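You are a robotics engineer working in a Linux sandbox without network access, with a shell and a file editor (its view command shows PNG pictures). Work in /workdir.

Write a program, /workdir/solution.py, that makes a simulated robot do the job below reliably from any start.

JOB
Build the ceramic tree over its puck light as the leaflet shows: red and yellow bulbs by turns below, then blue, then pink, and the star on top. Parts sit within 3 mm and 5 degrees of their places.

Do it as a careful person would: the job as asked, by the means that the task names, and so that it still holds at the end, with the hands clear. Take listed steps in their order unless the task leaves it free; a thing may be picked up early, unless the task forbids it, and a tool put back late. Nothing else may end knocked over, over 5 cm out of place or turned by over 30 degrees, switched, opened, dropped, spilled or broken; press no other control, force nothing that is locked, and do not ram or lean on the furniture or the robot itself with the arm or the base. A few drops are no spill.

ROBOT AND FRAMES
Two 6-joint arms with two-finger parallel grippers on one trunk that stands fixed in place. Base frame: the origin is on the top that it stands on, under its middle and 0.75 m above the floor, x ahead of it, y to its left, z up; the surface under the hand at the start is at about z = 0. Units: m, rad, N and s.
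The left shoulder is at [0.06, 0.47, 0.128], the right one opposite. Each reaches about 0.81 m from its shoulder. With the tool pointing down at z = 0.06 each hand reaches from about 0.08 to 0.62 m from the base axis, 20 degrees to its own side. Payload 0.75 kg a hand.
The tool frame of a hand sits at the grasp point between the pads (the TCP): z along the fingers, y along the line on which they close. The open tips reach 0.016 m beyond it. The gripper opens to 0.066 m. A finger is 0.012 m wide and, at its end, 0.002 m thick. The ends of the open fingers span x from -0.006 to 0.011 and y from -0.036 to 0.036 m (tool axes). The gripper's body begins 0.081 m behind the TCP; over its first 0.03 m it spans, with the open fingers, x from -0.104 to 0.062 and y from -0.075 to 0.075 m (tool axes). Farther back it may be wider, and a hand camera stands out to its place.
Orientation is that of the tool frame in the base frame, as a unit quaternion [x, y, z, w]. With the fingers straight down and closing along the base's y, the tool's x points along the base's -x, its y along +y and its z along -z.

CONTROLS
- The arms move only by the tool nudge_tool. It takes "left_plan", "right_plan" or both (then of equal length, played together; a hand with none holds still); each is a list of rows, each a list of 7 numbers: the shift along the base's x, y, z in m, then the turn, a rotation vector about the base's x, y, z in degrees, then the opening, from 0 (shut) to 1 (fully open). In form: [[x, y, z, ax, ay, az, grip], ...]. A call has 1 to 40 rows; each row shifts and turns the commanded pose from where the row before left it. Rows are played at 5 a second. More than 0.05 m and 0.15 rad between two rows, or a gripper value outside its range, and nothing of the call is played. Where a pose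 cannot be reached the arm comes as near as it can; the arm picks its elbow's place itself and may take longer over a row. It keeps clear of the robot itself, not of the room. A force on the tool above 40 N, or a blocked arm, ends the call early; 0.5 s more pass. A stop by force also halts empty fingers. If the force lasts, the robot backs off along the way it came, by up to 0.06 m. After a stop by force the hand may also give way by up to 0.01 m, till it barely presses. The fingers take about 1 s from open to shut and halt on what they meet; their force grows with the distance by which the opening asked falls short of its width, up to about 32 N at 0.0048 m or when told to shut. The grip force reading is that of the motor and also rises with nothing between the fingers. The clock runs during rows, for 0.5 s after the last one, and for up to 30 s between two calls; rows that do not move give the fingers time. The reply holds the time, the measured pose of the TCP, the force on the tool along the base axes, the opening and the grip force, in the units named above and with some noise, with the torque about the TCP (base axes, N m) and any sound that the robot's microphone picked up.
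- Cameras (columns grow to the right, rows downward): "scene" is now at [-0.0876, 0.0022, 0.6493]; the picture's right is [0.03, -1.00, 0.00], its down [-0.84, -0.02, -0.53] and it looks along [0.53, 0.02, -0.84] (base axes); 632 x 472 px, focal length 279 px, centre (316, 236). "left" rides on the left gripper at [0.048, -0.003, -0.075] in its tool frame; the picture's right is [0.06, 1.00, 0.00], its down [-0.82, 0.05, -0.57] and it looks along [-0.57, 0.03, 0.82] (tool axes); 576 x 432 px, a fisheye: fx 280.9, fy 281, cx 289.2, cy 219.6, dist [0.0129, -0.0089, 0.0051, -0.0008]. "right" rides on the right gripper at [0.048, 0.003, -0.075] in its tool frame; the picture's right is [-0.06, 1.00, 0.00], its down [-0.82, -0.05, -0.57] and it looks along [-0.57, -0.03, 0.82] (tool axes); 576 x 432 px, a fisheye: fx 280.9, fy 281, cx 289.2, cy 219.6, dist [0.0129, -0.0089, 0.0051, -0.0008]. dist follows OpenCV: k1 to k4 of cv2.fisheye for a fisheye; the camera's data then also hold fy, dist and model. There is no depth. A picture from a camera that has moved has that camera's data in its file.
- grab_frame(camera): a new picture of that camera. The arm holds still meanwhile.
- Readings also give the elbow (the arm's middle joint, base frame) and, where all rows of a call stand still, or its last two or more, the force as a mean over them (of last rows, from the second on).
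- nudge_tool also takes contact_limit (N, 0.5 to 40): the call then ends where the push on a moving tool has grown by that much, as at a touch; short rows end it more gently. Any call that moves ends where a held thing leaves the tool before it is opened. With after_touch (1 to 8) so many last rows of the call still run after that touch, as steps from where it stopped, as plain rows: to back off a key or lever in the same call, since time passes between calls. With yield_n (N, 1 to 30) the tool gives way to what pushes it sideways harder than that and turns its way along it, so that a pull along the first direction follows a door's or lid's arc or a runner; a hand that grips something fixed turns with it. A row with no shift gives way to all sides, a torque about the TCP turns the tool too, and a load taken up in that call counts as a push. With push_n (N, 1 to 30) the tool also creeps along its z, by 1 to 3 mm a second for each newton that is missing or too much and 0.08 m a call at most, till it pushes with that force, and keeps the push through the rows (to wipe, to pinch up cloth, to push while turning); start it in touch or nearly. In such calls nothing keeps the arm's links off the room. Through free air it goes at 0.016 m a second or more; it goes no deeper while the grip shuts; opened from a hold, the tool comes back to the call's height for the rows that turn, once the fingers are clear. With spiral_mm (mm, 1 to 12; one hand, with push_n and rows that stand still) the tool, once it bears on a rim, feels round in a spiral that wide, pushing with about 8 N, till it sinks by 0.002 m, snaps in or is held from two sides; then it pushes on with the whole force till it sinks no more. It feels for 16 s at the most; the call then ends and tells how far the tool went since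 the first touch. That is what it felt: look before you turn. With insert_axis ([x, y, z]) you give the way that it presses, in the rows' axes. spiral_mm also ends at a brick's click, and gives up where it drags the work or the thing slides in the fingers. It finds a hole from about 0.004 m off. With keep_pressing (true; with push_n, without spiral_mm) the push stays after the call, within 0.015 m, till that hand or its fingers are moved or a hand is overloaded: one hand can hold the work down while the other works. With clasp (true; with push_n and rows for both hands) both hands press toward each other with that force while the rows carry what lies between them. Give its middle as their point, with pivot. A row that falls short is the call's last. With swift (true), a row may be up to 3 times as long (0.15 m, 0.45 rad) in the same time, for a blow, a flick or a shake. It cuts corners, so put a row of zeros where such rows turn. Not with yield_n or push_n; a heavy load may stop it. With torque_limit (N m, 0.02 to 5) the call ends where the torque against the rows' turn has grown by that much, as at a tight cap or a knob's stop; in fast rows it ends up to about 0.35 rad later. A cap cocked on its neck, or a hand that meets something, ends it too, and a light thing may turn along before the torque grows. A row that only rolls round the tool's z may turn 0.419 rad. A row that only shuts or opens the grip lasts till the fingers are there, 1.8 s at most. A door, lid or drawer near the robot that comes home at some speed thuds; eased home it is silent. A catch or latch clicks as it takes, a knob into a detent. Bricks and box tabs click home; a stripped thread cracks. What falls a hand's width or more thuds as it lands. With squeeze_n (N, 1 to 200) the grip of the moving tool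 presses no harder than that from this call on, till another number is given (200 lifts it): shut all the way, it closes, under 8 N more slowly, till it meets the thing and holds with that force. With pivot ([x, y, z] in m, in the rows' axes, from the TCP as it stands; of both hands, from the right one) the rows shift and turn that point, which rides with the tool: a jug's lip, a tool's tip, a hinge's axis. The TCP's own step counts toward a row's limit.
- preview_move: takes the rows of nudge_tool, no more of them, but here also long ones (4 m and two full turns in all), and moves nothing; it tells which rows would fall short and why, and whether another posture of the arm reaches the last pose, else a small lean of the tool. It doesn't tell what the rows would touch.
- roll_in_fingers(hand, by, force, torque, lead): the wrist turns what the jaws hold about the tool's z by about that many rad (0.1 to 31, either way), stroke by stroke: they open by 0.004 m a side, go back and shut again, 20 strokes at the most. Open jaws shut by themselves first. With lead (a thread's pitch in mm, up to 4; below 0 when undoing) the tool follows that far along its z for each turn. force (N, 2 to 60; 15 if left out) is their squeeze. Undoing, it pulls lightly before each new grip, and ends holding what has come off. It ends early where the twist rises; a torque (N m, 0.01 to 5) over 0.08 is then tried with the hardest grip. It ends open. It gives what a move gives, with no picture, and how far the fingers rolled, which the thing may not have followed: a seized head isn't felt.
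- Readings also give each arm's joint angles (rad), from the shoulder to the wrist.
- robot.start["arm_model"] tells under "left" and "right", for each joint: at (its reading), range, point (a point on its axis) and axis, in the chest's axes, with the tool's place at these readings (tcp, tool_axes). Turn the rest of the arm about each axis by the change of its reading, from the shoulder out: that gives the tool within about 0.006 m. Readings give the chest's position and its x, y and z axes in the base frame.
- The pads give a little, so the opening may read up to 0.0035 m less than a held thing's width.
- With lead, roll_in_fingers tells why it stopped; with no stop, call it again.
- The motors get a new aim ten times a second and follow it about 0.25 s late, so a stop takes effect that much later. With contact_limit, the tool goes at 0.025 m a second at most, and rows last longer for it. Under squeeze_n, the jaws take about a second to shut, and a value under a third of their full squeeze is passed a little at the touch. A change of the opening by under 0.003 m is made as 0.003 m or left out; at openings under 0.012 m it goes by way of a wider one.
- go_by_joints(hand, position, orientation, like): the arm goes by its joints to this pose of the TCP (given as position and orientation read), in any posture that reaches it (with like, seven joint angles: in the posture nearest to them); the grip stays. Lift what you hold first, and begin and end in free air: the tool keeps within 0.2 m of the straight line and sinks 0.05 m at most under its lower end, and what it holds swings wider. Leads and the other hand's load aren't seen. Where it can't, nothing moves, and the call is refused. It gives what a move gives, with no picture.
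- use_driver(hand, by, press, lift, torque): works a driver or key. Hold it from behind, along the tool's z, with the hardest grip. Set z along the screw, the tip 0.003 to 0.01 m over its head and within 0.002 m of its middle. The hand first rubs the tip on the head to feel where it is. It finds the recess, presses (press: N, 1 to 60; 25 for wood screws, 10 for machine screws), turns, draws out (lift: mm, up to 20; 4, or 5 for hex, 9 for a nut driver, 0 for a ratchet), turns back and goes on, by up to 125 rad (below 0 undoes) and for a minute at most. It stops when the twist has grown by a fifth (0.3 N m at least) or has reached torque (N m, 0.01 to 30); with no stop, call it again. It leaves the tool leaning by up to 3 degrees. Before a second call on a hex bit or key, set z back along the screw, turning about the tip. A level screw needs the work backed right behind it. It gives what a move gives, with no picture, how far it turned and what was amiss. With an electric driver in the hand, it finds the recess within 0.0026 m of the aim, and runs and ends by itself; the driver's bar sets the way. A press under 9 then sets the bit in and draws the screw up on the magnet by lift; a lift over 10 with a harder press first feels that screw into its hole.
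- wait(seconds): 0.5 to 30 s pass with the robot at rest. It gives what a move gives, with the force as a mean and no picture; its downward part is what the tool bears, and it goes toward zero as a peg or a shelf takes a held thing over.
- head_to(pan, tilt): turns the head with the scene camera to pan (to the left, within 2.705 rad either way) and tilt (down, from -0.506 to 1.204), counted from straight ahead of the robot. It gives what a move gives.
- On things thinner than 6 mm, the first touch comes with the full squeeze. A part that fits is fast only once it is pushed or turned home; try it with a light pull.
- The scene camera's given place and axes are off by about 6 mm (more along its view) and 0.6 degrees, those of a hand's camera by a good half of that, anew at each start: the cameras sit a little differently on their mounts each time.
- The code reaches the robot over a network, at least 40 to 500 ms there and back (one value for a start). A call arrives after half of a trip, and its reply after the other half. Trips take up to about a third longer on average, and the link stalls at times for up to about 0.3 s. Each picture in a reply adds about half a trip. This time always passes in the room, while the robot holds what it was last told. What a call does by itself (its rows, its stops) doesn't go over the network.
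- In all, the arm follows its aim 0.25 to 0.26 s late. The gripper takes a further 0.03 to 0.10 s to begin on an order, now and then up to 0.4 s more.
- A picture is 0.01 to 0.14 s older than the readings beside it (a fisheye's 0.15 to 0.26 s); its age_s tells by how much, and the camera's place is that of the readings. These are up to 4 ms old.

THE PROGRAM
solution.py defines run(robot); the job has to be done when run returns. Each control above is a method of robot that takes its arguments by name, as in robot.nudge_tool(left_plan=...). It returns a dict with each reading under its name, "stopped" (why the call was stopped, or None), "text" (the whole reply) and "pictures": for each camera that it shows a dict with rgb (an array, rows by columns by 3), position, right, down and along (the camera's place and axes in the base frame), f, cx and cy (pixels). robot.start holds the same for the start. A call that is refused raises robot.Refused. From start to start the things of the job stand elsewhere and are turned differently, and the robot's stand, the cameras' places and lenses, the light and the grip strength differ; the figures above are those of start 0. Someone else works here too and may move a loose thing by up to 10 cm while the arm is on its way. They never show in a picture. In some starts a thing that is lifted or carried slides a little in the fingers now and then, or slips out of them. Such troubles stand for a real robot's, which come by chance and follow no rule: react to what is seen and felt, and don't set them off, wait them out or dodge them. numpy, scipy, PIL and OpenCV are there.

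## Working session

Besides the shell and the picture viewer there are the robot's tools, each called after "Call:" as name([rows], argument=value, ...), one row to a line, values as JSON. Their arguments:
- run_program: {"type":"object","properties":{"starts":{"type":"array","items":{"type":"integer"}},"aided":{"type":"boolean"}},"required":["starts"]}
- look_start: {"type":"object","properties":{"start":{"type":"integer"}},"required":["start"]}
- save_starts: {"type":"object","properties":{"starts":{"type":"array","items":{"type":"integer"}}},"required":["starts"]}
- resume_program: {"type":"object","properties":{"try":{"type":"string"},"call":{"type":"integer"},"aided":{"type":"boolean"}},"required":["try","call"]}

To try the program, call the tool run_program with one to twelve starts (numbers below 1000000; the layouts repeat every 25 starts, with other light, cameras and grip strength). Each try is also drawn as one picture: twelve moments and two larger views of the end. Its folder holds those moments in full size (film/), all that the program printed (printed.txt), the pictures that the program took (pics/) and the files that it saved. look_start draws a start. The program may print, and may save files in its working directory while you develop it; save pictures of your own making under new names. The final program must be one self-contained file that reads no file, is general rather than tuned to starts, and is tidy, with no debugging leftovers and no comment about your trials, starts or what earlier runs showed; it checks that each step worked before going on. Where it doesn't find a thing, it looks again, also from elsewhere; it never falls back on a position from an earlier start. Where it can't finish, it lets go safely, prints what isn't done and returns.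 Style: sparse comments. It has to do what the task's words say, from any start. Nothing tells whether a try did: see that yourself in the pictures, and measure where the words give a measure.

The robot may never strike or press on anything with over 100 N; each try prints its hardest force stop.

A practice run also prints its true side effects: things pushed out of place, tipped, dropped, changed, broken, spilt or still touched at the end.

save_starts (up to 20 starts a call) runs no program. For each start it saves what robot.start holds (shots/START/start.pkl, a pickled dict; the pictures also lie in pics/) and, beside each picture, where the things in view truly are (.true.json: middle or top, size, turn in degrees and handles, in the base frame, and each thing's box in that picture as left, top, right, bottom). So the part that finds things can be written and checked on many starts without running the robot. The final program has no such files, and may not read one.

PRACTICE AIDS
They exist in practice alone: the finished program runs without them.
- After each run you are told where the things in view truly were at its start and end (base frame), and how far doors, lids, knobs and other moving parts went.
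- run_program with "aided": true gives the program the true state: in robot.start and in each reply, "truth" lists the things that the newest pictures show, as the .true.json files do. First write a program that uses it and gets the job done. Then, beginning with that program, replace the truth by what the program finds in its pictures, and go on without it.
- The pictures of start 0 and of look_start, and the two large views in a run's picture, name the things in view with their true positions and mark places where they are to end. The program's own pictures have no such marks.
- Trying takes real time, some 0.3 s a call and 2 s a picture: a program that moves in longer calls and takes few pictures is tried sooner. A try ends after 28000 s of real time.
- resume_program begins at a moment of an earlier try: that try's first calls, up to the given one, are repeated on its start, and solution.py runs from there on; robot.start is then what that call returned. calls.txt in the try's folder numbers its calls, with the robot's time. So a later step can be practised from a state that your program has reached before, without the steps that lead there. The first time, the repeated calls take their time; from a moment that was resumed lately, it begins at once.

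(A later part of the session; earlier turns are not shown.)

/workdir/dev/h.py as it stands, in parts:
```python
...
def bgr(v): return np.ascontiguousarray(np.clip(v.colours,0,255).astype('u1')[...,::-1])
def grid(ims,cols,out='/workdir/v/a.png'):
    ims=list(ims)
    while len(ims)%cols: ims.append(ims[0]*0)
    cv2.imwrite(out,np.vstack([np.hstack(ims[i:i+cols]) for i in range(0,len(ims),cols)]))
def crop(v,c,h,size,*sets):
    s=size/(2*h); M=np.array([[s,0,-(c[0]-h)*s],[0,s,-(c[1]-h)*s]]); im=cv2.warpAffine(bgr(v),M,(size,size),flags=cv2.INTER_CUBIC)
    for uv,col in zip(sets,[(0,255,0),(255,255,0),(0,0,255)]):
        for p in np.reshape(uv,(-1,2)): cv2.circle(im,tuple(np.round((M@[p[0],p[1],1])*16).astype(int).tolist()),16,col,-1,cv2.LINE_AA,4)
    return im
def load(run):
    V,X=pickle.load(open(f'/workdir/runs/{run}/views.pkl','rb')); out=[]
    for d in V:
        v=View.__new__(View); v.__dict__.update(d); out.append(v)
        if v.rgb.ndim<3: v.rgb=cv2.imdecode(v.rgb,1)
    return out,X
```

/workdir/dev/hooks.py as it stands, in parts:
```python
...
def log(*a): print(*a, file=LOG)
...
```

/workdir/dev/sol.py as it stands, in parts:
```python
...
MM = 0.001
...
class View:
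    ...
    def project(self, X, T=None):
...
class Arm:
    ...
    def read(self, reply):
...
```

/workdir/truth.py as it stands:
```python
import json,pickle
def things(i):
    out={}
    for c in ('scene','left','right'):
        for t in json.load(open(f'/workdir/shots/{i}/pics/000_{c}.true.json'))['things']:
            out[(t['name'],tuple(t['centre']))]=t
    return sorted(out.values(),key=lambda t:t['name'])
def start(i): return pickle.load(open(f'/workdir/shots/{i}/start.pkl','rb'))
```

View /workdir/runs/016_start19/film.png

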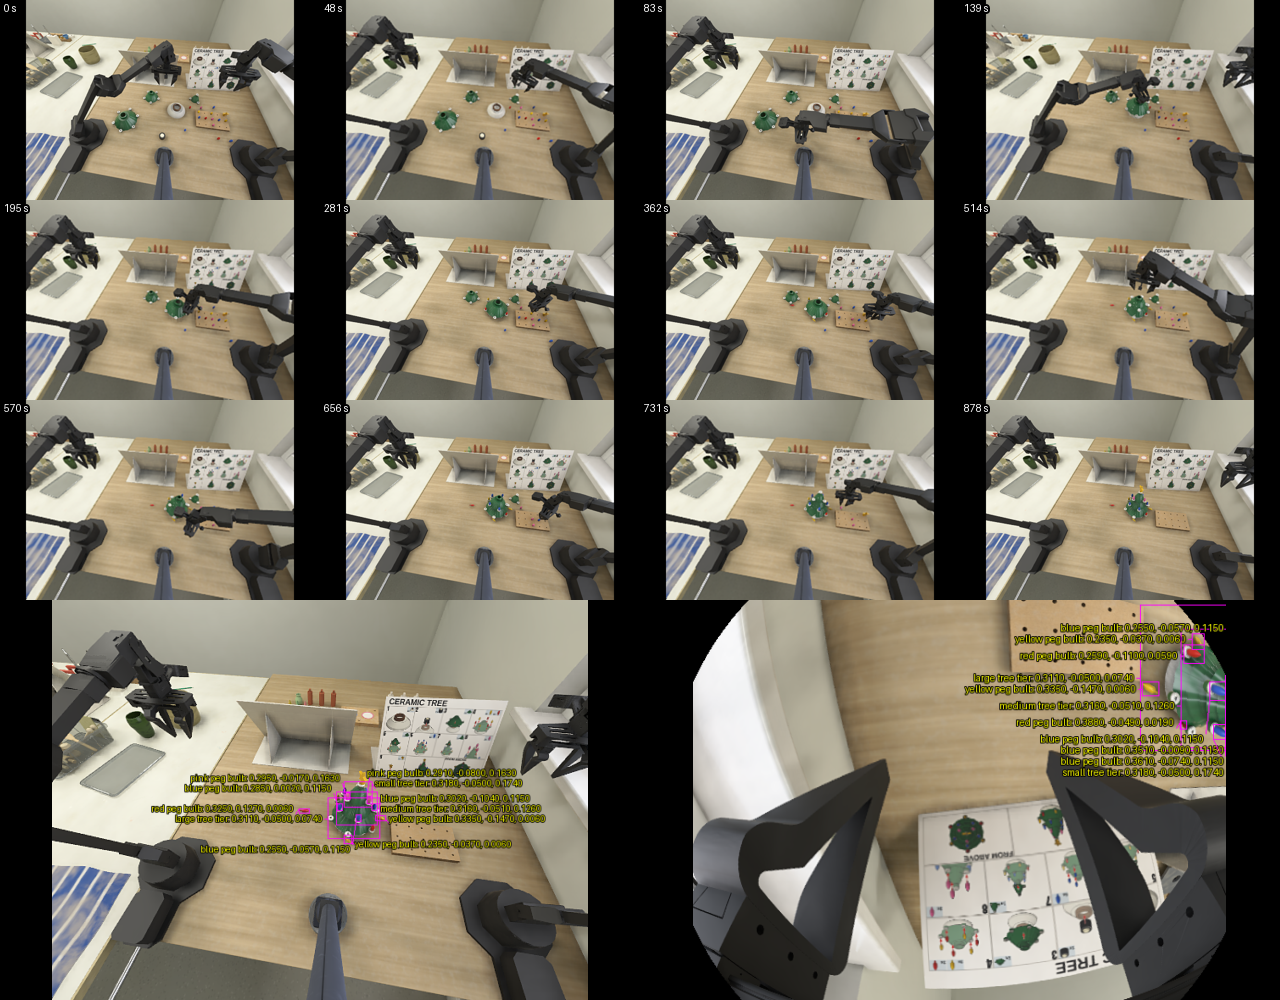

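```bash
cd /workdir; sed -n 126,250p runs/016_start19/log.txt | cut -c1-200
```

```text
  SINK large tier True [-0.3  0.6  1.2 -0.1 -0.1 -0.1]
   move let_go l [311.3 -47.8 112.7] err [-0.   0.5 -0.4  0.  -0.  -0. ] w 43.8 F [ 2.9 -6.3  3.7] 147.3  
   move let_go l [311.3 -47.5 112.4] err [0. 0. 0. 0. 0. 0.] w 55.7 F [ 1.7 -4.6  0.2] 148.6  
   move let_go l [310.7 -46.3 149.1] err [-0.5  1.2  1.7 -0.1 -0.   0. ] w 55.7 F [ 1.5 -4.   0.4] 150.8  
 view 24 install/fit_tier left 150.8
  note_holes ('large tier', True, array([311.7, -48.2,  35.5,  -0. ,  -0.3, 118.9]), array([-0.9, -0.2, -0.2,  1.5,  1.1,  1.7]))
  sight ('large tier', True, array([311.7, -48.2,  35.5,  -0. ,  -0.3, 118.9]), 'moved', array([-0.2,  1.2,  0.5,  0.2, -0.1, -0.2]))
   move travel l [338.  449.7 301.6] err [-2.  -1.5  1.6  0.  -0.1 -0.2] w 55.7 F [-1.3 -0.2 -1. ] 155.7  
   move travel r [306.1 -56.  199.1] err [-0.5  0.7  1.6 -0.1 -0.   0. ] w 65.6 F [ 0.  -0.6  0. ] 159.4  
 view 25 look_at/fit_tier right 159.4
  note_holes ('large tier', True, array([312. , -48.5,  35.1,   0. ,   0.1, 119.1]), array([-0.2, -0. , -0. ,  1. , -0.9,  1.2]))
  sight ('large tier', True, array([312. , -48.5,  35.1,   0. ,   0.1, 119.1]), 'moved', array([ 0.3, -0.3, -0.4, -0.3,  0.2,  0.2]))
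   move travel r [317.7 -56.1 197.5] err [-0.5 -0.1  0.3  0.   0.1 -0.5] w 65.6 F [-1.1 -1.5 -1.1] 162.8  
 view 26 look_at/fit_tier right 162.8
  note_holes ('large tier', True, array([312.4, -48.4,  35.2,  -0.1,   0.2, 119. ]), array([-0.2,  0. , -0.1,  1. , -0.8,  1.2]))
  sight ('large tier', True, array([312.4, -48.4,  35.2,  -0.1,   0.2, 119. ]), 'moved', array([ 0.4,  0.1,  0.1, -0.1, -0. , -0. ]))
   move travel r [302.7 -46.8 197.6] err [-0.1 -0.4  0.3 -0.2 -0.2  0.2] w 65.6 F [-1.  -1.3 -1.1] 168.2  
 view 27 look_at/fit_tier right 168.2
  note_holes ('large tier', True, array([312.2, -48.3,  35.2,   0.1,   0.3, 119. ]), array([-0.2, -0. , -0.1,  1. , -0.9,  1.3]))
  sight ('large tier', True, array([312.2, -48.3,  35.2,   0.1,   0.3, 119. ]), 'moved', array([-0.2,  0.1, -0. ,  0. ,  0.2, -0. ]))
STEP fit_bulbs [] 168.2
STEP fit_bulb ['large tier'] 168.2
  plan ('red bulb', np.float64(0.19), 'right', 0)
  plan ('red bulb', np.float64(0.02), 'right', 0)
  plan ('red bulb', np.float64(0.23), 'right', 0)
  plan ('red bulb', np.float64(0.02), 'right', 0)
   move travel r [ 152.5 -305.7   67.7] err [ 3.   0.2  2.2  0.3 -0.4 -0. ] w 28.2 F [1.2 0.6 0.5] 173.3  
 view 28 approach/pick right 173.3
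   fit red bulb 0.73 [-0.2  1.  -0.   0.   0.   0. ]
   fit red bulb 0.73 [-0.2  1.   0.   0.   0.   0. ]
  sight ('red bulb', np.True_, array([ 148.1, -306.6,   -0. ,    0. ,    0. ,    0. ]), 'moved', array([-0.2,  1. ,  0. ,  0. ,  0. ,  0. ]))
   move settle r [ 147.6 -306.2   54.3] err [-1.7 -1.3 -2.2 -0.6  0.4  0. ] w 28.2 F [ 0.2  1.5 -0.1] 175.7  
   move settle r [ 150.7 -303.7   59.2] err [ 1.4  1.3  2.7  0.7 -0.5  0.2] w 28.2 F [0.8 0.5 0.1] 177.1  
   move settle r [ 147.6 -305.9   55.2] err [-1.7 -0.9 -1.3 -0.3  0.2 -0.1] w 28.2 F [-0.1  0.5 -1.2] 178.6  
   move settle r [ 149.8 -303.6   58.3] err [ 0.5  1.3  1.8  0.3 -0.3 -0.3] w 28.2 F [ 0.4 -0.2 -1.4] 180.1  
   move pick r [ 147.8 -306.6   33.5] err [-1.5 -1.7 -0.9 -0.5  0.3  0.1] w 28.2 F [ 0.3  1.4 -0.6] 181.9  
   move settle r [ 149.3 -305.9   30.1] err [ 0.  -0.9 -0.4 -0.2  0.  -0.1] w 28.2 F [-0.2 -0.6 -1. ] 183.3  
   move pick r [ 150.1 -306.1   30.1] err [0. 0. 0. 0. 0. 0.] w 11.8 F [ 0.  -0.1  1.1] 185.0  
   move pick r [ 149.7 -304.3   42.7] err [ 0.3  0.6  0.2  0.4 -0.2  0.3] w 11.8 F [ 0.3 -0.8 -1.7] 186.6  
   move pick r [ 149.6 -303.8   66.5] err [ 0.2  1.1  0.9  0.6 -0.3 -0.1] w 11.8 F [ 0.3 -1.7 -0.3] 188.3  
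   move travel r [ 273.5 -112.1   98.2] err [ 0.3  0.2 -0.8 -0.   0.  -0.1] w 11.8 F [-0.8 -0.9 -1.2] 192.2  
 view 29 lower/install right 192.2
  measure_held (True, 'grip point', array([ 1.9, -0. ,  9.4]), 'change', array([ 0.9, -0. , -0.7,  0. ,  1.5,  0. ]))
  aim [-0.5 -0.3  0. ]
   move lower r [ 270.9 -115.3   85.6] err [-0.6 -0.1  0.2  0.1  0.1  0.2] w 11.8 F [ 0.7 -1.2 -0.2] 194.5  
   move sink r [ 271.7 -115.3   70.3] err [ 0.3 -0.  -0.1 -0.2 -0.1  0.1] w 11.8 F [-0.1 -1.6 -1. ] 196.8  
  SINK red bulb True [ 0.3 -0.  -0.1 -0.2 -0.1  0.2]
   move let_go r [ 272.  -115.4   70.3] err [0. 0. 0. 0. 0. 0.] w 23.7 F [ 0.3  0.1 -0.2] 198.1  
   move let_go r [ 272.7 -115.2  105.2] err [ 0.7  0.2 -0.1 -0.1 -0.1  0.1] w 23.7 F [ 0.3  0.3 -0.5] 200.6  
 view 30 install/fit_ornament right 200.6
   fit red bulb 0.69 [-0.4 -0.2  0.   0.   0.   0. ]
  seated ('red bulb', 2, True)
STEP fit_bulb ['large tier'] 200.6
  plan ('yellow bulb', np.float64(0.64), 'right', 10)
  plan ('yellow bulb', np.float64(0.62), 'right', 10)
  plan ('yellow bulb', np.float64(0.64), 'right', 10)
  plan ('yellow bulb', np.float64(0.64), 'right', 10)
   move travel r [ 308.6 -200.8   73.5] err [ 0.6 -0.1  0.3 -0.  -0.  -0.1] w 27.8 F [1.1 1.1 1. ] 205.2  
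 view 31 approach/pick right 205.2
   fit yellow bulb 0.86 [1.2 0.1 0.7 0.  0.  0. ]
   fit yellow bulb 0.87 [ 1.5  0.3 -0.   0.   0.   0. ]
  sight ('yellow bulb', np.True_, array([ 309.3, -200.5,    7.5,    0. ,    0. ,    0. ]), 'moved', array([ 1.5,  0.3, -0. ,  0. ,  0. ,  0. ]))
   move settle r [ 309.6 -201.1   63.8] err [ 0.2 -0.7 -0.4 -0.3 -0.  -0.1] w 27.8 F [ 0.1 -0.1  0. ] 207.3  
   move pick r [ 310.4 -199.4   42.3] err [ 0.9  1.   0.1  0.2 -0.2 -0.1] w 27.8 F [ 1.2  1.  -0.7] 209.0  
   move settle r [ 308.6 -200.7   37.7] err [-0.8 -0.3 -0.4  0.   0.   0.1] w 27.8 F [1.  0.2 0.2] 210.3  
   move pick r [ 309.1 -201.    37.7] err [0. 0. 0. 0. 0. 0.] w 11.8 F [1.5 2.  1.9] 212.1  
   move pick r [ 308.7 -201.5   49.5] err [-0.8 -1.1 -0.7 -0.2  0.   0.1] w 11.8 F [-0.1 -1.1 -2. ] 213.6  
   move pick r [ 310.1 -200.2   74. ] err [ 0.6  0.2  0.8 -0.1 -0.1  0.1] w 11.8 F [ 0.2  0.1 -1.6] 215.1  
   move travel r [351.   20.  101.5] err [-2.1  0.4  3.1  0.1 -0.   0.1] w 11.8 F [-1.1 -2.1 -1.2] 219.9  
 view 32 lower/install right 219.9
  measure_held (True, 'grip point', array([ 1.8, -0. , 10.3]), 'change', array([ 0.4, -0. ,  0.1,  0. , -0.2,  0. ]))
  aim [ 0.5  0.1 -0. ]
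   move lower r [355.1  20.   85.1] err [ 1.3 -0.2 -0.5 -0.  -0.1  0.1] w 11.8 F [1.1 1.9 1.3] 222.3  
   move settle r [354.9  19.7  81.8] err [ 1.1 -0.4 -1.8 -0.  -0.1  0.1] w 11.8 F [1.  1.9 0.1] 223.5  
   move settle r [354.3  20.1  82.6] err [ 0.5 -0.1 -1.   0.1  0.   0.1] w 11.8 F [3.7 3.9 0.6] 224.8  
   move sink r [354.2  19.9  72.3] err [ 0.5 -0.2  1.6  0.1  0.   0. ] w 11.8 F [-0.6  0.1  0.8] 226.7  
  SINK yellow bulb True [ 0.5 -0.2  1.6  0.1 -0.   0. ]
   move let_go r [354.5  19.7  72.1] err [0. 0. 0. 0. 0. 0.] w 23.7 F [ 0.2 -1.4 -0.1] 228.0  
   move let_go r [354.7  20.6 103.3] err [ 0.3  0.9 -3.9 -0.1  0.1  0.1] w 23.7 F [1.8 1.9 0.1] 230.3  
 view 33 install/fit_ornament right 230.3
   fit yellow bulb 0.72 [ 1.1  0.1 -0.   0.   0.   0. ]
  seated ('yellow bulb', 5, True)
STEP fit_bulb ['large tier'] 230.3
  plan ('red bulb', np.float64(1.8), 'right', 20)
  plan ('red bulb', np.float64(0.19), 'right', 0)
  plan ('red bulb', np.float64(1.8), 'right', 20)
   move travel r [ 340.3 -144.    66.8] err [ 0.6  0.7  1.3 -0.   0.   0.1] w 27.8 F [-0.1 -0.8  0.1] 235.5  
 view 34 approach/pick right 235.5
   fit red bulb 0.87 [ 2.1 -1.  -0.8  0.   0.   0. ]
   fit red bulb 0.86 [ 2.1 -1.6  0.   0.   0.   0. ]
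  sight ('red bulb', np.True_, array([ 341.8, -144.6,   -0. ,    0. ,    0. ,    0. ]), 'moved', array([ 2.1, -1.6,  0. ,  0. ,  0. ,  0. ]))
   move settle r [ 341.4 -146.2   57.2] err [-0.4  0.1  0.7  0.1  0.   0.1] w 27.8 F [1.6 0.3 0.1] 237.6  
   move pick r [ 342.3 -146.3   34.5] err [ 0.5  0.  -0.1 -0.   0.1  0. ] w 27.8 F [0.6 1.  0.6] 239.3  
   move settle r [ 340.9 -147.8   30. ] err [-0.9 -1.5 -0.6 -0.   0.1 -0. ] w 27.8 F [-0.3 -1.6  0.1] 240.7  
   move settle r [ 342.3 -147.1   30.1] err [ 0.5 -0.8 -0.4 -0.2 -0.  -0.3] w 27.8 F [-0.6 -0.5  0.4] 242.1  
   move pick r [ 342.  -146.1   30.6] err [0. 0. 0. 0. 0. 0.] w 11.8 F [-1.1 -0.2  0.4] 243.9  
   move pick r [ 342.6 -145.8   41.6] err [ 0.8  0.5 -1.   0.   0.   0.2] w 11.8 F [ 0.5  0.6 -0.9] 245.4  
   move pick r [ 343.7 -145.5   66.2] err [ 1.9  0.8  0.7  0.2 -0.3  0.2] w 11.8 F [ 1.   0.4 -0.8] 247.1  
   move travel r [274.3  18.9 101.1] err [-0.2 -1.2  2.   0.2  0.2 -0.3] w 11.8 F [-0.9 -3.6 -1.4] 252.9  
 view 35 lower/install right 252.9
  measure_held (True, 'grip point', array([ 1.8,  0. , 10.2]), 'change', array([-0.4,  0. , -0.3, -0. , -0.1, -0. ]))
  aim [ 0.7  0.3 -0. ]
   move lower r [275.5  20.3  84.7] err [ 0.2  0.2 -1.   0.1 -0.   0.3] w 11.8 F [-0.8 -2.7 -1.6] 255.3  
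   move sink r [276.1  22.3  76.9] err [0.8 2.2 6.3 0.6 0.1 0.1] w 11.8 F [-2.3 -2.2  4.6] 257.4  
   move sink r [276.   21.5  67.8] err [ 0.7  1.4  2.2  0.4 -0.3 -0. ] w 11.8 F [ 0.6 -0.8  2.3] 259.2  
  SINK red bulb True [ 0.7  1.3 -2.8  0.4 -0.3 -0. ]
   move let_go r [276.6  21.1  67.9] err [0. 0. 0. 0. 0. 0.] w 24.0 F [1.7 2.3 1.9] 260.5  
   move let_go r [276.6  21.7  99.3] err [ 0.   0.6 -3.6 -0.2  0.2  0.1] w 23.7 F [-0.6 -1.  -1.4] 262.8  
 view 36 install/fit_ornament right 262.8
   fit red bulb 0.51 [5.7 3.6 0.  0.  0.  0. ]
  seated ('red bulb', 0, None)
   move travel r [279.4  32.9 136.6] err [ 0.9  0.5  5.1  0.5 -0.1 -0. ] w 65.9 F [-0.1  1.4  0.6] 265.8  
 view 37 look_at/confirm right 265.8
   fit red bulb 0.59 [6.5 3.2 0.  0.  0.  0. ]
  seated ('red bulb', 0, None)
   move travel r [275.   20.4 126.7] err [ 1.1 -0.7 -5.7 -0.5  0.1  0. ] w 65.9 F [2.9 4.2 0.2] 269.1  
 view 38 look_at/confirm right 269.1
   fit red bulb 0.68 [6.6 2.  0.  0.  0.  0. ]
  seated ('red bulb', 0, None)
   move travel r [272.6  22.  133.2] err [-0.8  0.6  0.7  0.   0.1 -0.2] w 65.9 F [1.7 3.3 1.1] 275.6  
 view 39 look_at/confirm right 275.6
   fit red bulb 0.72 [5.5 2.7 0.  0.  0.  0. ]
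  seated ('red bulb', 0, None)
STEP fit_bulb ['large tier'] 275.6
  plan ('yellow bulb', np.float64(0.13), 'right', 0)
```

```bash
cd /workdir/dev; cat > vv.py <<'EOF'
import sys
from h import *
V,X=load(sys.argv[1]); ims=[]
for a in sys.argv[2:]:
    v=V[int(a)]; im=bgr(v); cv2.putText(im,a,(5,25),0,0.8,(0,0,255),2); ims.append(im)
grid(ims,min(3,len(ims)) if len(ims)!=4 else 2)
EOF
python3 vv.py 016_start19 35 36 37 38 41 42
```

```text
(no output)
```

View /workdir/v/a.png

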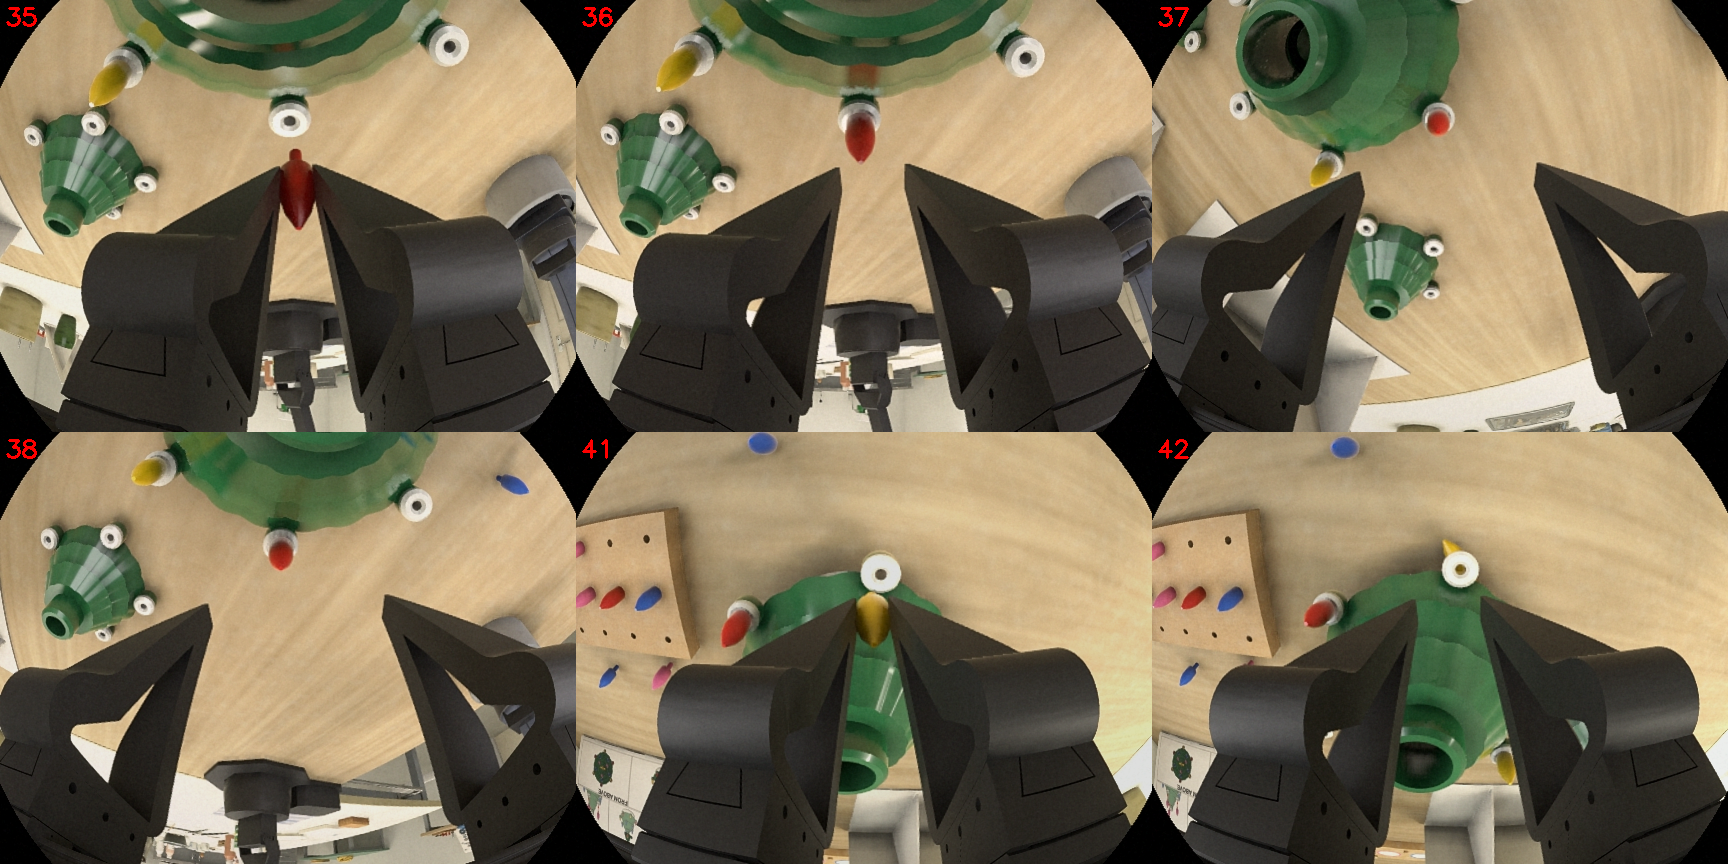

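```bash
cd /workdir/dev; cat > t30.py <<'EOF'
from h import *
V,X=load('016_start19'); ims=[]
for n,p in ((30,(272,-118,60)),(35,(274,21,50)),(36,(280,24,60)),(37,(280,24,60)),(38,(280,24,60)),(39,(280,24,60)),(43,(280,24,60)),(44,(280,24,60)),(45,(280,24,60)),(47,(280,24,60)),(48,(280,24,60)),(49,(280,24,60))):
    v=V[n]; c=v.project(np.array(p)*MM); im=crop(v,c,45,300); cv2.putText(im,str(n),(5,25),0,0.8,(0,0,255),2); ims.append(im)
grid(ims,4)
EOF
python3 t30.py; grep -h "SINK" -B3 ../runs/016_start*/log.txt | grep "move sink" | awk '{print}' | cut -c1-130 | awk -F'err' '{print $2}' | sort -t'[' -k2 | awk 'BEGIN{n=0} {n++} END{print n}'; python3 - <<'EOF'
import re,glob,numpy as np
for f in sorted(glob.glob('/workdir/runs/01[26]_start*/log.txt')):
    L=open(f).read().split('\n')
    for i,l in enumerate(L):
        if 'SINK' in l and 'move sink' in L[i-2]:
            j=i-1
            while 'move sink' in L[j]: j-=1
            print(f.split('/')[3]); print('\n'.join(x[:130] for x in L[j:i+1]))
EOF
```

```text
96
016_start19
   move lower r [275.5  20.3  84.7] err [ 0.2  0.2 -1.   0.1 -0.   0.3] w 11.8 F [-0.8 -2.7 -1.6] 255.3  
   move sink r [276.1  22.3  76.9] err [0.8 2.2 6.3 0.6 0.1 0.1] w 11.8 F [-2.3 -2.2  4.6] 257.4  
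   move sink r [276.   21.5  67.8] err [ 0.7  1.4  2.2  0.4 -0.3 -0. ] w 11.8 F [ 0.6 -0.8  2.3] 259.2  
  SINK red bulb True [ 0.7  1.3 -2.8  0.4 -0.3 -0. ]
016_start19
   move settle r [234.  -46.2  85.8] err [-0.1  0.3 -0.2 -0.   0.  -0.1] w 11.8 F [-0.8  1.4 -0.8] 299.1  
   move sink r [234.  -45.9  78.8] err [-0.1  0.6  5.7  0.6 -0.1 -0.1] w 11.8 F [0.1 1.7 6.2] 301.1  
   move sink r [233.1 -46.4  70.9] err [-1.   0.1  2.9  0.2  0.1  0. ] w 11.8 F [-1.5 -2.8  2.9] 303.0  
  SINK yellow bulb True [-1.   0.1 -2.1  0.2  0.1  0. ]
016_start19
   move lower l [310.6 -46.9 186.2] err [-0.1  0.1  1.3 -0.3  0.   0.1] w 31.0 F [ 1.9 -4.8 -0.2] 433.1  
   move sink l [309.9 -46.8 171.6] err [-0.7  0.3  8.8 -0.9 -0.3  0. ] w 31.0 F [ 1.2 -2.7 -0.9] 435.8  
   move sink l [309.4 -45.9 163.9] err [-1.2  1.1  6.  -0.7 -0.2  0.1] w 30.7 F [ 1.2 -2.9 -0.7] 437.9  
  SINK medium tier True [-1.3  1.1  1.  -0.7 -0.2  0.1]
016_start19
   move settle r [313.7 -48.  256.3] err [ 0.4 -0.4 -1.3 -0.1  0.1  0. ] w 7.7 F [3.  6.5 2.5] 859.2  
   move sink r [313.3 -48.3 248.9] err [ 0.1 -0.7  4.3  0.5 -0.3  0. ] w 7.7 F [0.3 1.4 0.5] 861.2  
   move sink r [313.7 -48.5 244.4] err [ 0.4 -0.8  4.1  0.4 -0.4 -0. ] w 7.7 F [-0.1 -1.8  0.3] 862.9  
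  SINK star True [ 0.4 -0.8 -0.2  0.4 -0.4 -0. ]
016_start2
   move lower r [310.8 -48.8 233.7] err [-0.2  0.9 -1.5 -0.2  0.   0. ] w 18.9 F [3.3 5.3 0.2] 719.0  
   move sink r [310.5 -49.1 216.8] err [-0.5  0.6  3.6  0.2 -0.2  0. ] w 18.9 F [ 0.5  1.3 -1.2] 721.6  
   move sink r [310.6 -49.5 212.2] err [-0.4  0.2  2.6  0.4 -0.2  0.1] w 18.9 F [ 0.9  1.7 -0.5] 723.4  
  SINK small tier True [-0.4  0.2 -1.   0.4 -0.2  0.1]
016_start7
   move settle l [310.7 -50.6 131.7] err [ 0.2 -0.1 -0.1 -0.   0.   0.2] w 43.7 F [ 1.8 -2.2 -4.1] 143.2  
   move sink l [310.4 -50.7 115.3] err [-0.1 -0.2  3.6 -0.3 -0.  -0.1] w 43.7 F [ 0.   0.6 -5.8] 145.6  
   move sink l [310.6 -50.9 113.1] err [ 0.1 -0.3  4.9 -0.4 -0.1 -0.1] w 43.7 F [ 1.8 -4.3  1.8] 147.2  
  SINK large tier True [ 0.1 -0.3  1.3 -0.4 -0.1 -0.1]
016_start7
   move settle r [351.7  -6.1 137.9] err [ 0.3 -0.  -1.1 -0.  -0.  -0.2] w 11.7 F [ 2.1  2.2 -0.7] 511.5  
   move sink r [351.7  -5.7 133.9] err [ 0.3  0.4  7.9  0.6 -0.4  0.1] w 11.7 F [-3.  -5.3 -0.1] 513.3  
   move sink r [351.6  -5.8 126.1] err [ 0.2  0.2  5.1  0.4 -0.3  0.1] w 11.7 F [-2.  -3.1 -1.2] 515.3  
  SINK blue bulb True [ 0.2  0.2  0.1  0.4 -0.3  0.1]
```

View /workdir/v/a.png

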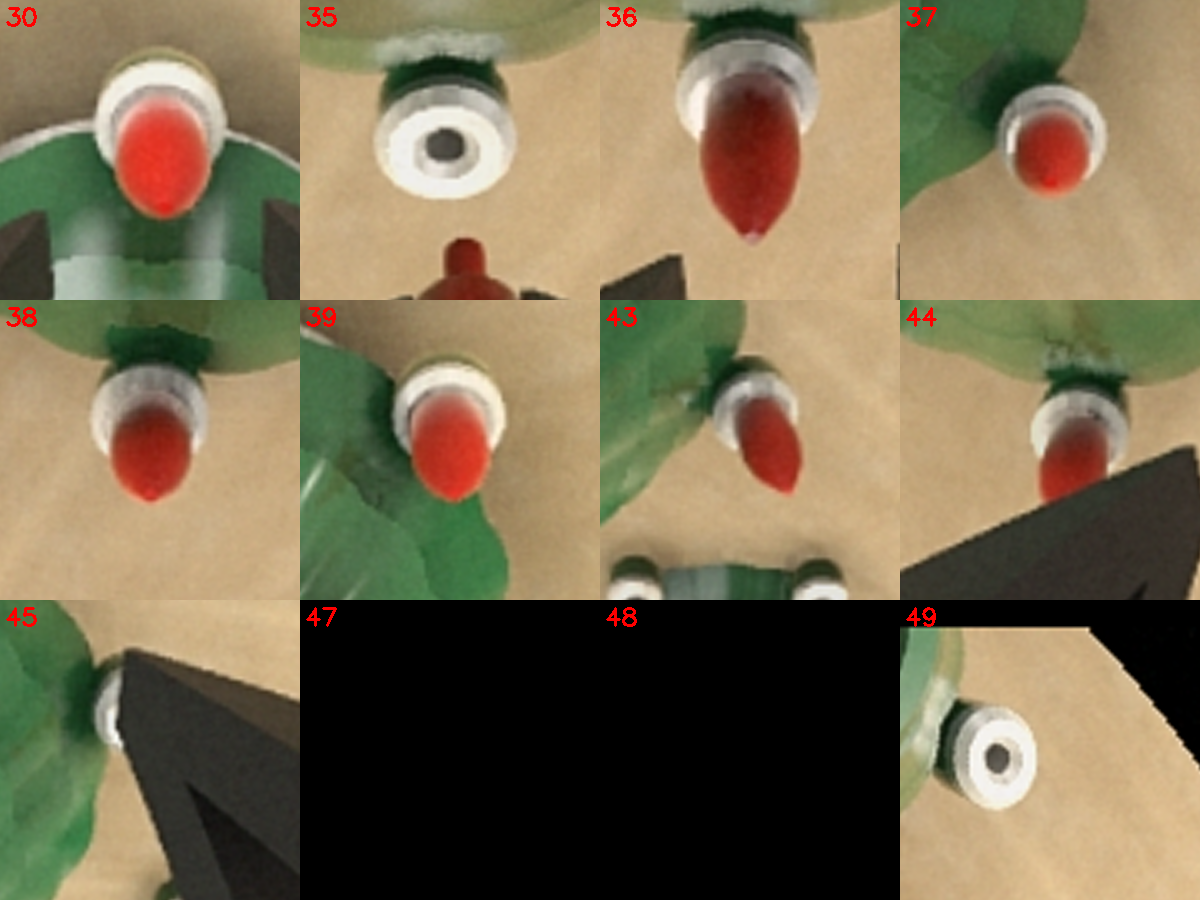

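```bash
cd /workdir; L=runs/016_start4/log.txt; n=$(grep -n "STEP fit_star" $L | head -1 | cut -d: -f1); sed -n "$n,\$p" $L | cut -c1-170 | head -70; echo; grep -n -B32 -A3 REDO $L | cut -c1-170 | head -60
```

```text
STEP fit_star [] 776.9
  plan ('star', np.float64(0.6), 'right', 10)
   move travel r [ 307.8 -369.7   92.4] err [ 1.3 -0.3  2.1 -0.2 -0.2  0.2] w 24.3 F [0.2 0.4 0.1] 780.8  
 view 99 approach/pick right 780.8
   fit star 0.69 [-1.6  1.2 -0.4  0.   0.   0.1]
   fit star 0.68 [-1.6  1.  -0.   0.   0.   0.2]
  sight ('star', np.True_, array([ 304.8, -368.5,    7.6,    0. ,    0. ,    0.6]), 'moved', array([-1.6,  1. , -0. ,  0. ,  0. ,  0.2]))
   move settle r [ 302.9 -367.6   80.4] err [-2.   0.8 -0.9 -0.1  0.1  0.1] w 24.3 F [-0.5  1.  -1.7] 782.4  
   move settle r [ 302.8 -368.3   79.6] err [-2.1  0.  -1.7 -0.1  0.3  0.1] w 24.3 F [-0.8 -0.7 -1. ] 783.7  
   move settle r [ 305.2 -369.2   82.4] err [ 0.4 -0.9  1.1  0.1 -0.2 -0.4] w 24.3 F [0.8 0.2 0.2] 784.9  
   move pick r [ 304.2 -369.3   57.6] err [-0.6 -1.  -1.6  0.   0.2 -0.4] w 24.3 F [ 1.  -0.3 -0.1] 786.5  
   move settle r [ 305.2 -369.1   55.3] err [ 0.4 -0.8  0.1  0.1 -0.   0.1] w 24.3 F [ 0.4  0.2 -0.1] 787.6  
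   move pick r [ 305.1 -369.1   55.4] err [0. 0. 0. 0. 0. 0.] w 7.8 F [0.2 0.5 2.2] 789.5  
   move pick r [ 304.6 -367.6   69. ] err [-0.3  0.7  1.7  0.  -0.5 -0. ] w 7.6 F [-1.2 -0.8 -1.8] 790.9  
   move pick r [ 305.5 -367.9   92.9] err [ 0.7  0.4  2.6  0.1 -0.6  0.1] w 7.6 F [-0.1 -0.2 -1.2] 792.2  
   move travel r [305.7 -48.6 269. ] err [ 0.3 -0.5 -4.4 -0.3  0.2 -0.1] w 7.6 F [1.4 2.4 2. ] 797.4  
 view 100 lower/install right 797.4
  measure_held (True, 'grip point', array([ 4.4, -0. , 16.6]), 'change', array([-2.3, -0. ,  6.4,  0. , -8.6, -0. ]))
TROUBLE the star cannot be put in place as it is held
   move recover r [305.7 -48.6 269.1] err [0. 0. 0. 0. 0. 0.] w 7.6 F [1.  2.8 1. ] 798.5  
   move recover r [304.7 -49.  306.8] err [-1.  -0.3  2.7  0.1 -0.3 -0.1] w 7.6 F [-1.4 -2.  -3. ] 800.4  
   move travel r [149.6 -21.9  90.8] err [-0.5 -1.  -0.8  0.1 -0.1  0.2] w 7.6 F [-0.1 -0.1 -0.6] 805.2  
   move set_down r [149.7 -20.1  55.4] err [-0.3  0.8  1.7  0.1  0.  -0.3] w 7.6 F [ 0.  -0.6 -0.1] 807.9  
   move let_go r [149.8 -20.1  55.4] err [0. 0. 0. 0. 0. 0.] w 19.4 F [-1.2 -0.4 -0.2] 809.1  
   move let_go r [149.6 -19.4  91.4] err [-0.2  0.7  1.  -0.2  0.1 -0. ] w 19.4 F [ 0.5 -0.5 -1.2] 811.4  
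STEP fit_star [] 811.4
   move travel r [153.1 -12.3 117.5] err [ 0.7  0.9  1.5  0.1 -0.3 -0.2] w 65.9 F [0.1 2.1 0.9] 813.1  
 view 101 look_at/inspect right 813.1
  sight ('star', False, array([150., -25.,   0.,   0.,   0.,   0.]), 'moved', array([0., 0., 0., 0., 0., 0.]))
   move travel r [142.4 -15.6 115.1] err [-0.1  0.  -0.9  0.   0.   0.2] w 65.9 F [0.7 3.1 0.6] 816.5  
 view 102 look_at/inspect right 816.5
  sight ('star', False, array([150., -25.,   0.,   0.,   0.,   0.]), 'moved', array([0., 0., 0., 0., 0., 0.]))
   move travel r [148.3 -25.7 117.5] err [ 1.2 -0.3  0.7 -0.1 -0.   0.2] w 65.9 F [ 0.3  3.1 -0.3] 821.4  
 view 103 look_at/inspect right 821.4
  sight ('star', False, array([150., -25.,   0.,   0.,   0.,   0.]), 'moved', array([0., 0., 0., 0., 0., 0.]))
   move travel r [ 339.1 -450.2  299.9] err [-0.8  0.9 -0.1 -0.1  0.2 -0.1] w 65.9 F [-2.3  0.9 -2.7] 826.1  
   move travel l [146.8  17.7 117.6] err [-0.8  1.2  1.6 -0.1  0.2  0. ] w 65.9 F [ 0.2  1.2 -0.4] 830.8  
 view 104 look_at/inspect left 830.8
  sight ('star', False, array([145.3,  28.3,   0. ,   0. ,   0. ,   0. ]), 'moved', array([0., 0., 0., 0., 0., 0.]))
   move travel l [158.1  24.9 111.7] err [ 0.9 -1.5 -4.4  0.   0.4 -0.1] w 65.9 F [ 0.9 -1.7 -0.3] 834.3  
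 view 105 look_at/inspect left 834.3
  sight ('star', False, array([145.3,  28.3,   0. ,   0. ,   0. ,   0. ]), 'moved', array([0., 0., 0., 0., 0., 0.]))
   move travel l [146.5  29.5 113.2] err [-1.4 -0.3 -3.6  0.7 -0.1  0.1] w 65.9 F [ 0.8 -2.1 -0.7] 839.9  
 view 106 look_at/inspect left 839.9
  sight ('star', False, array([145.3,  28.3,   0. ,   0. ,   0. ,   0. ]), 'moved', array([0., 0., 0., 0., 0., 0.]))
   move travel l [337.9 449.3 298. ] err [-2.  -2.  -2.  -0.1  0.  -0.1] w 65.9 F [-1.1  0.5 -2. ] 845.5  
   move travel r [ 388.8 -174.1  190.8] err [-0.1 -2.1  0.8  0.1 -0.3 -0.3] w 65.9 F [-1.6 -1.6 -1.4] 848.5  
 view 107 look_at/wide_views right 848.5
   move travel r [ 186.7 -166.5  190.1] err [ 2.2  2.4  0.1 -0.  -0.1 -0. ] w 65.9 F [0.3 2.5 0.6] 851.1  
 view 108 look_at/wide_views right 851.1
   move travel r [ 250.1 -393.4  191.6] err [-1.2  2.3  1.6  0.1 -0.6 -0.1] w 65.9 F [-0.4  0.  -0.2] 854.2  
 view 109 look_at/wide_views right 854.2
   move travel r [ 433.3 -396.6  189.6] err [ 1.5  1.1 -0.4 -0.1  0.1 -0.1] w 65.9 F [-1.4 -0.3 -1.1] 856.7  
 view 110 look_at/wide_views right 856.7
   move travel r [  16.7 -210.3  191.3] err [-1.5 -2.2  1.2 -0.1 -0.3  0.1] w 65.9 F [ 1.1 -0.2  0.1] 860.9  
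 view 111 look_at/wide_views right 860.9
   move travel r [ 338.8 -453.3  301. ] err [-1.1 -2.2  1.  -0.   0.2  0.1] w 65.9 F [-1.5  0.8 -1.6] 865.1  
   move travel l [388.9  73.5 193. ] err [ 1.4  2.8  3.1 -0.4 -0.2  0.1] w 65.9 F [ 0.7 -0.5  0.4] 868.8  
 view 112 look_at/wide_views left 868.8
   move travel l [185.1  90.9 190.3] err [ 1.4  2.3  0.2  0.2 -0.  -0.2] w 65.9 F [ 0.6  0.7 -0.9] 871.4  
 view 113 look_at/wide_views left 871.4
   move travel l [148.4  32.  117.3] err [0.1 0.3 1.3 0.4 0.1 0. ] w 65.9 F [-0.1  2.7 -0.7] 873.8  
 view 114 look_at/inspect left 873.8
  sight ('star', False, array([146. ,  43.4,   0. ,   0. ,   0. ,   0. ]), 'moved', array([0., 0., 0., 0., 0., 0.]))
   move travel l [158.7  40.7 112.8] err [ 0.9 -0.9 -3.2  0.1 -0.   0.1] w 65.9 F [ 0.5 -3.5 -0.3] 877.4  
 view 115 look_at/inspect left 877.4
  sight ('star', False, array([146. ,  43.4,   0. ,   0. ,   0. ,   0. ]), 'moved', array([0., 0., 0., 0., 0., 0.]))
   move travel l [149.2  45.4 116.6] err [ 0.7  0.4 -0.2  0.1  0.1  0. ] w 65.9 F [ 0.8 -0.5 -0.9] 882.9  
 view 116 look_at/inspect left 882.9
  sight ('star', False, array([146. ,  43.4,   0. ,   0. ,   0. ,   0. ]), 'moved', array([0., 0., 0., 0., 0., 0.]))

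412-STEP fit_bulbs [] 417.7
413-STEP fit_bulb ['medium tier'] 417.7
414-  plan ('blue bulb', inf, None, None)
415-  plan ('blue bulb', inf, None, None)
416-  plan ('blue bulb', inf, None, None)
417-  plan ('blue bulb', inf, None, None)
418-  plan ('blue bulb', inf, None, None)
419-  plan ('blue bulb', inf, None, None)
420-  plan ('blue bulb', np.float64(0.28), 'right', 90)
421-  plan ('blue bulb', np.float64(0.28), 'right', 90)
422-   move travel r [ 174.2 -385.2   55.7] err [ 0.8  1.8  3.7  0.3 -0.5  0.1] w 29.7 F [-0.4  0.8  0.7] 422.1  
423- view 60 approach/pick right 422.1
424-   fit blue bulb 0.93 [-0.9  0.6  0.  -0.  -0.  -0.9]
425-   fit blue bulb 0.93 [-0.9  0.6  0.  -0.  -0.  -0.9]
426-  sight ('blue bulb', np.True_, array([ 155.7, -400.5,    6.1,  -30.7,   86.2,   30.7]), 'moved', array([-0.9,  0.6,  0. , -0. , -0. , -0.9]))
427-  plan ('blue bulb', np.float64(1.27), 'right', 70)
428-   move travel r [ 173.2 -385.    49.8] err [-2.2 -0.5 -1.9 -0.2  0.4 -0. ] w 29.7 F [-1.1 -1.3 -1.3] 424.9  
429- view 61 approach/pick right 424.9
430-   fit blue bulb 0.91 [-0.4 -0.2 -0.1 -0.   0.   0.2]
431-   fit blue bulb 0.91 [-0.4 -0.2  0.   0.  -0.   0.2]
432-  sight ('blue bulb', np.True_, array([ 155.2, -400.7,    6.1,  -30.8,   86.1,   30.8]), 'moved', array([-0.4, -0.2,  0. ,  0. , -0. ,  0.2]))
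433-   move settle r [ 174.6 -385.    41.7] err [-0.4 -0.4 -1.  -0.1  0.3 -0.1] w 29.7 F [ 0.5  0.7 -0.9] 426.6  
434-   move pick r [ 175.6 -386.2   21.2] err [ 0.6 -1.6  0.5 -0.1  0.1 -0.1] w 29.7 F [0.  0.4 0.4] 428.3  
435-   move settle r [ 175.2 -386.4   16.7] err [ 0.2 -1.8 -0.1 -0.   0.  -0.1] w 29.7 F [-0.9 -1.6  1.9] 429.6  
436-   move settle r [ 175.8 -384.    17.5] err [ 0.8  0.5  0.7 -0.  -0.2 -0.1] w 29.7 F [-0.6  0.3 -1.1] 430.9  
437-   move pick r [ 176.2 -384.2   17.6] err [0. 0. 0. 0. 0. 0.] w 11.6 F [-1.   0.2 -0.6] 432.9  
438-   move pick r [ 176.  -384.    29.3] err [ 1.1  0.6  0.6  0.2 -0.3 -0.2] w 11.6 F [ 0.2  0.5 -0.3] 434.4  
439-   move pick r [ 174.9 -385.2   51.5] err [ 0.  -0.6 -0.2  0.3 -0.2 -0.1] w 11.6 F [-0.9  0.4 -0.3] 435.9  
440-   move travel r [145.5  -3.5  56.6] err [-0.8  0.7  1.   0.  -0.1  0.1] w 11.6 F [-0.8 -2.4  0.1] 442.7  
441-   move set_down r [146.7  -5.1  16.9] err [ 0.3 -0.8 -0.7 -0.4 -0.  -0.3] w 11.6 F [0.2 0.1 0.7] 445.4  
442-   move let_go r [146.7  -5.   17. ] err [0. 0. 0. 0. 0. 0.] w 23.8 F [-0.3 -0.2 -0.4] 446.6  
443-   move let_go r [146.3  -4.4  49.3] err [-0.3  0.6 -2.7 -0.1 -0.  -0.2] w 23.8 F [ 0.3  1.1 -1.5] 448.9  
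444:REDO
445-   move recover r [147.3  -3.5  84.8] err [ 0.9  0.8  0.4 -0.1 -0.3  0.1] w 23.8 F [ 0.2  0.2 -0.5] 450.8  
446-STEP fit_bulb ['medium tier'] 450.8
447-   move travel r [157.1  11.4  97.4] err [ 1.   1.1  6.3  0.7  0.  -0. ] w 65.9 F [-0.5 -3.9 -1.8] 458.5  
```

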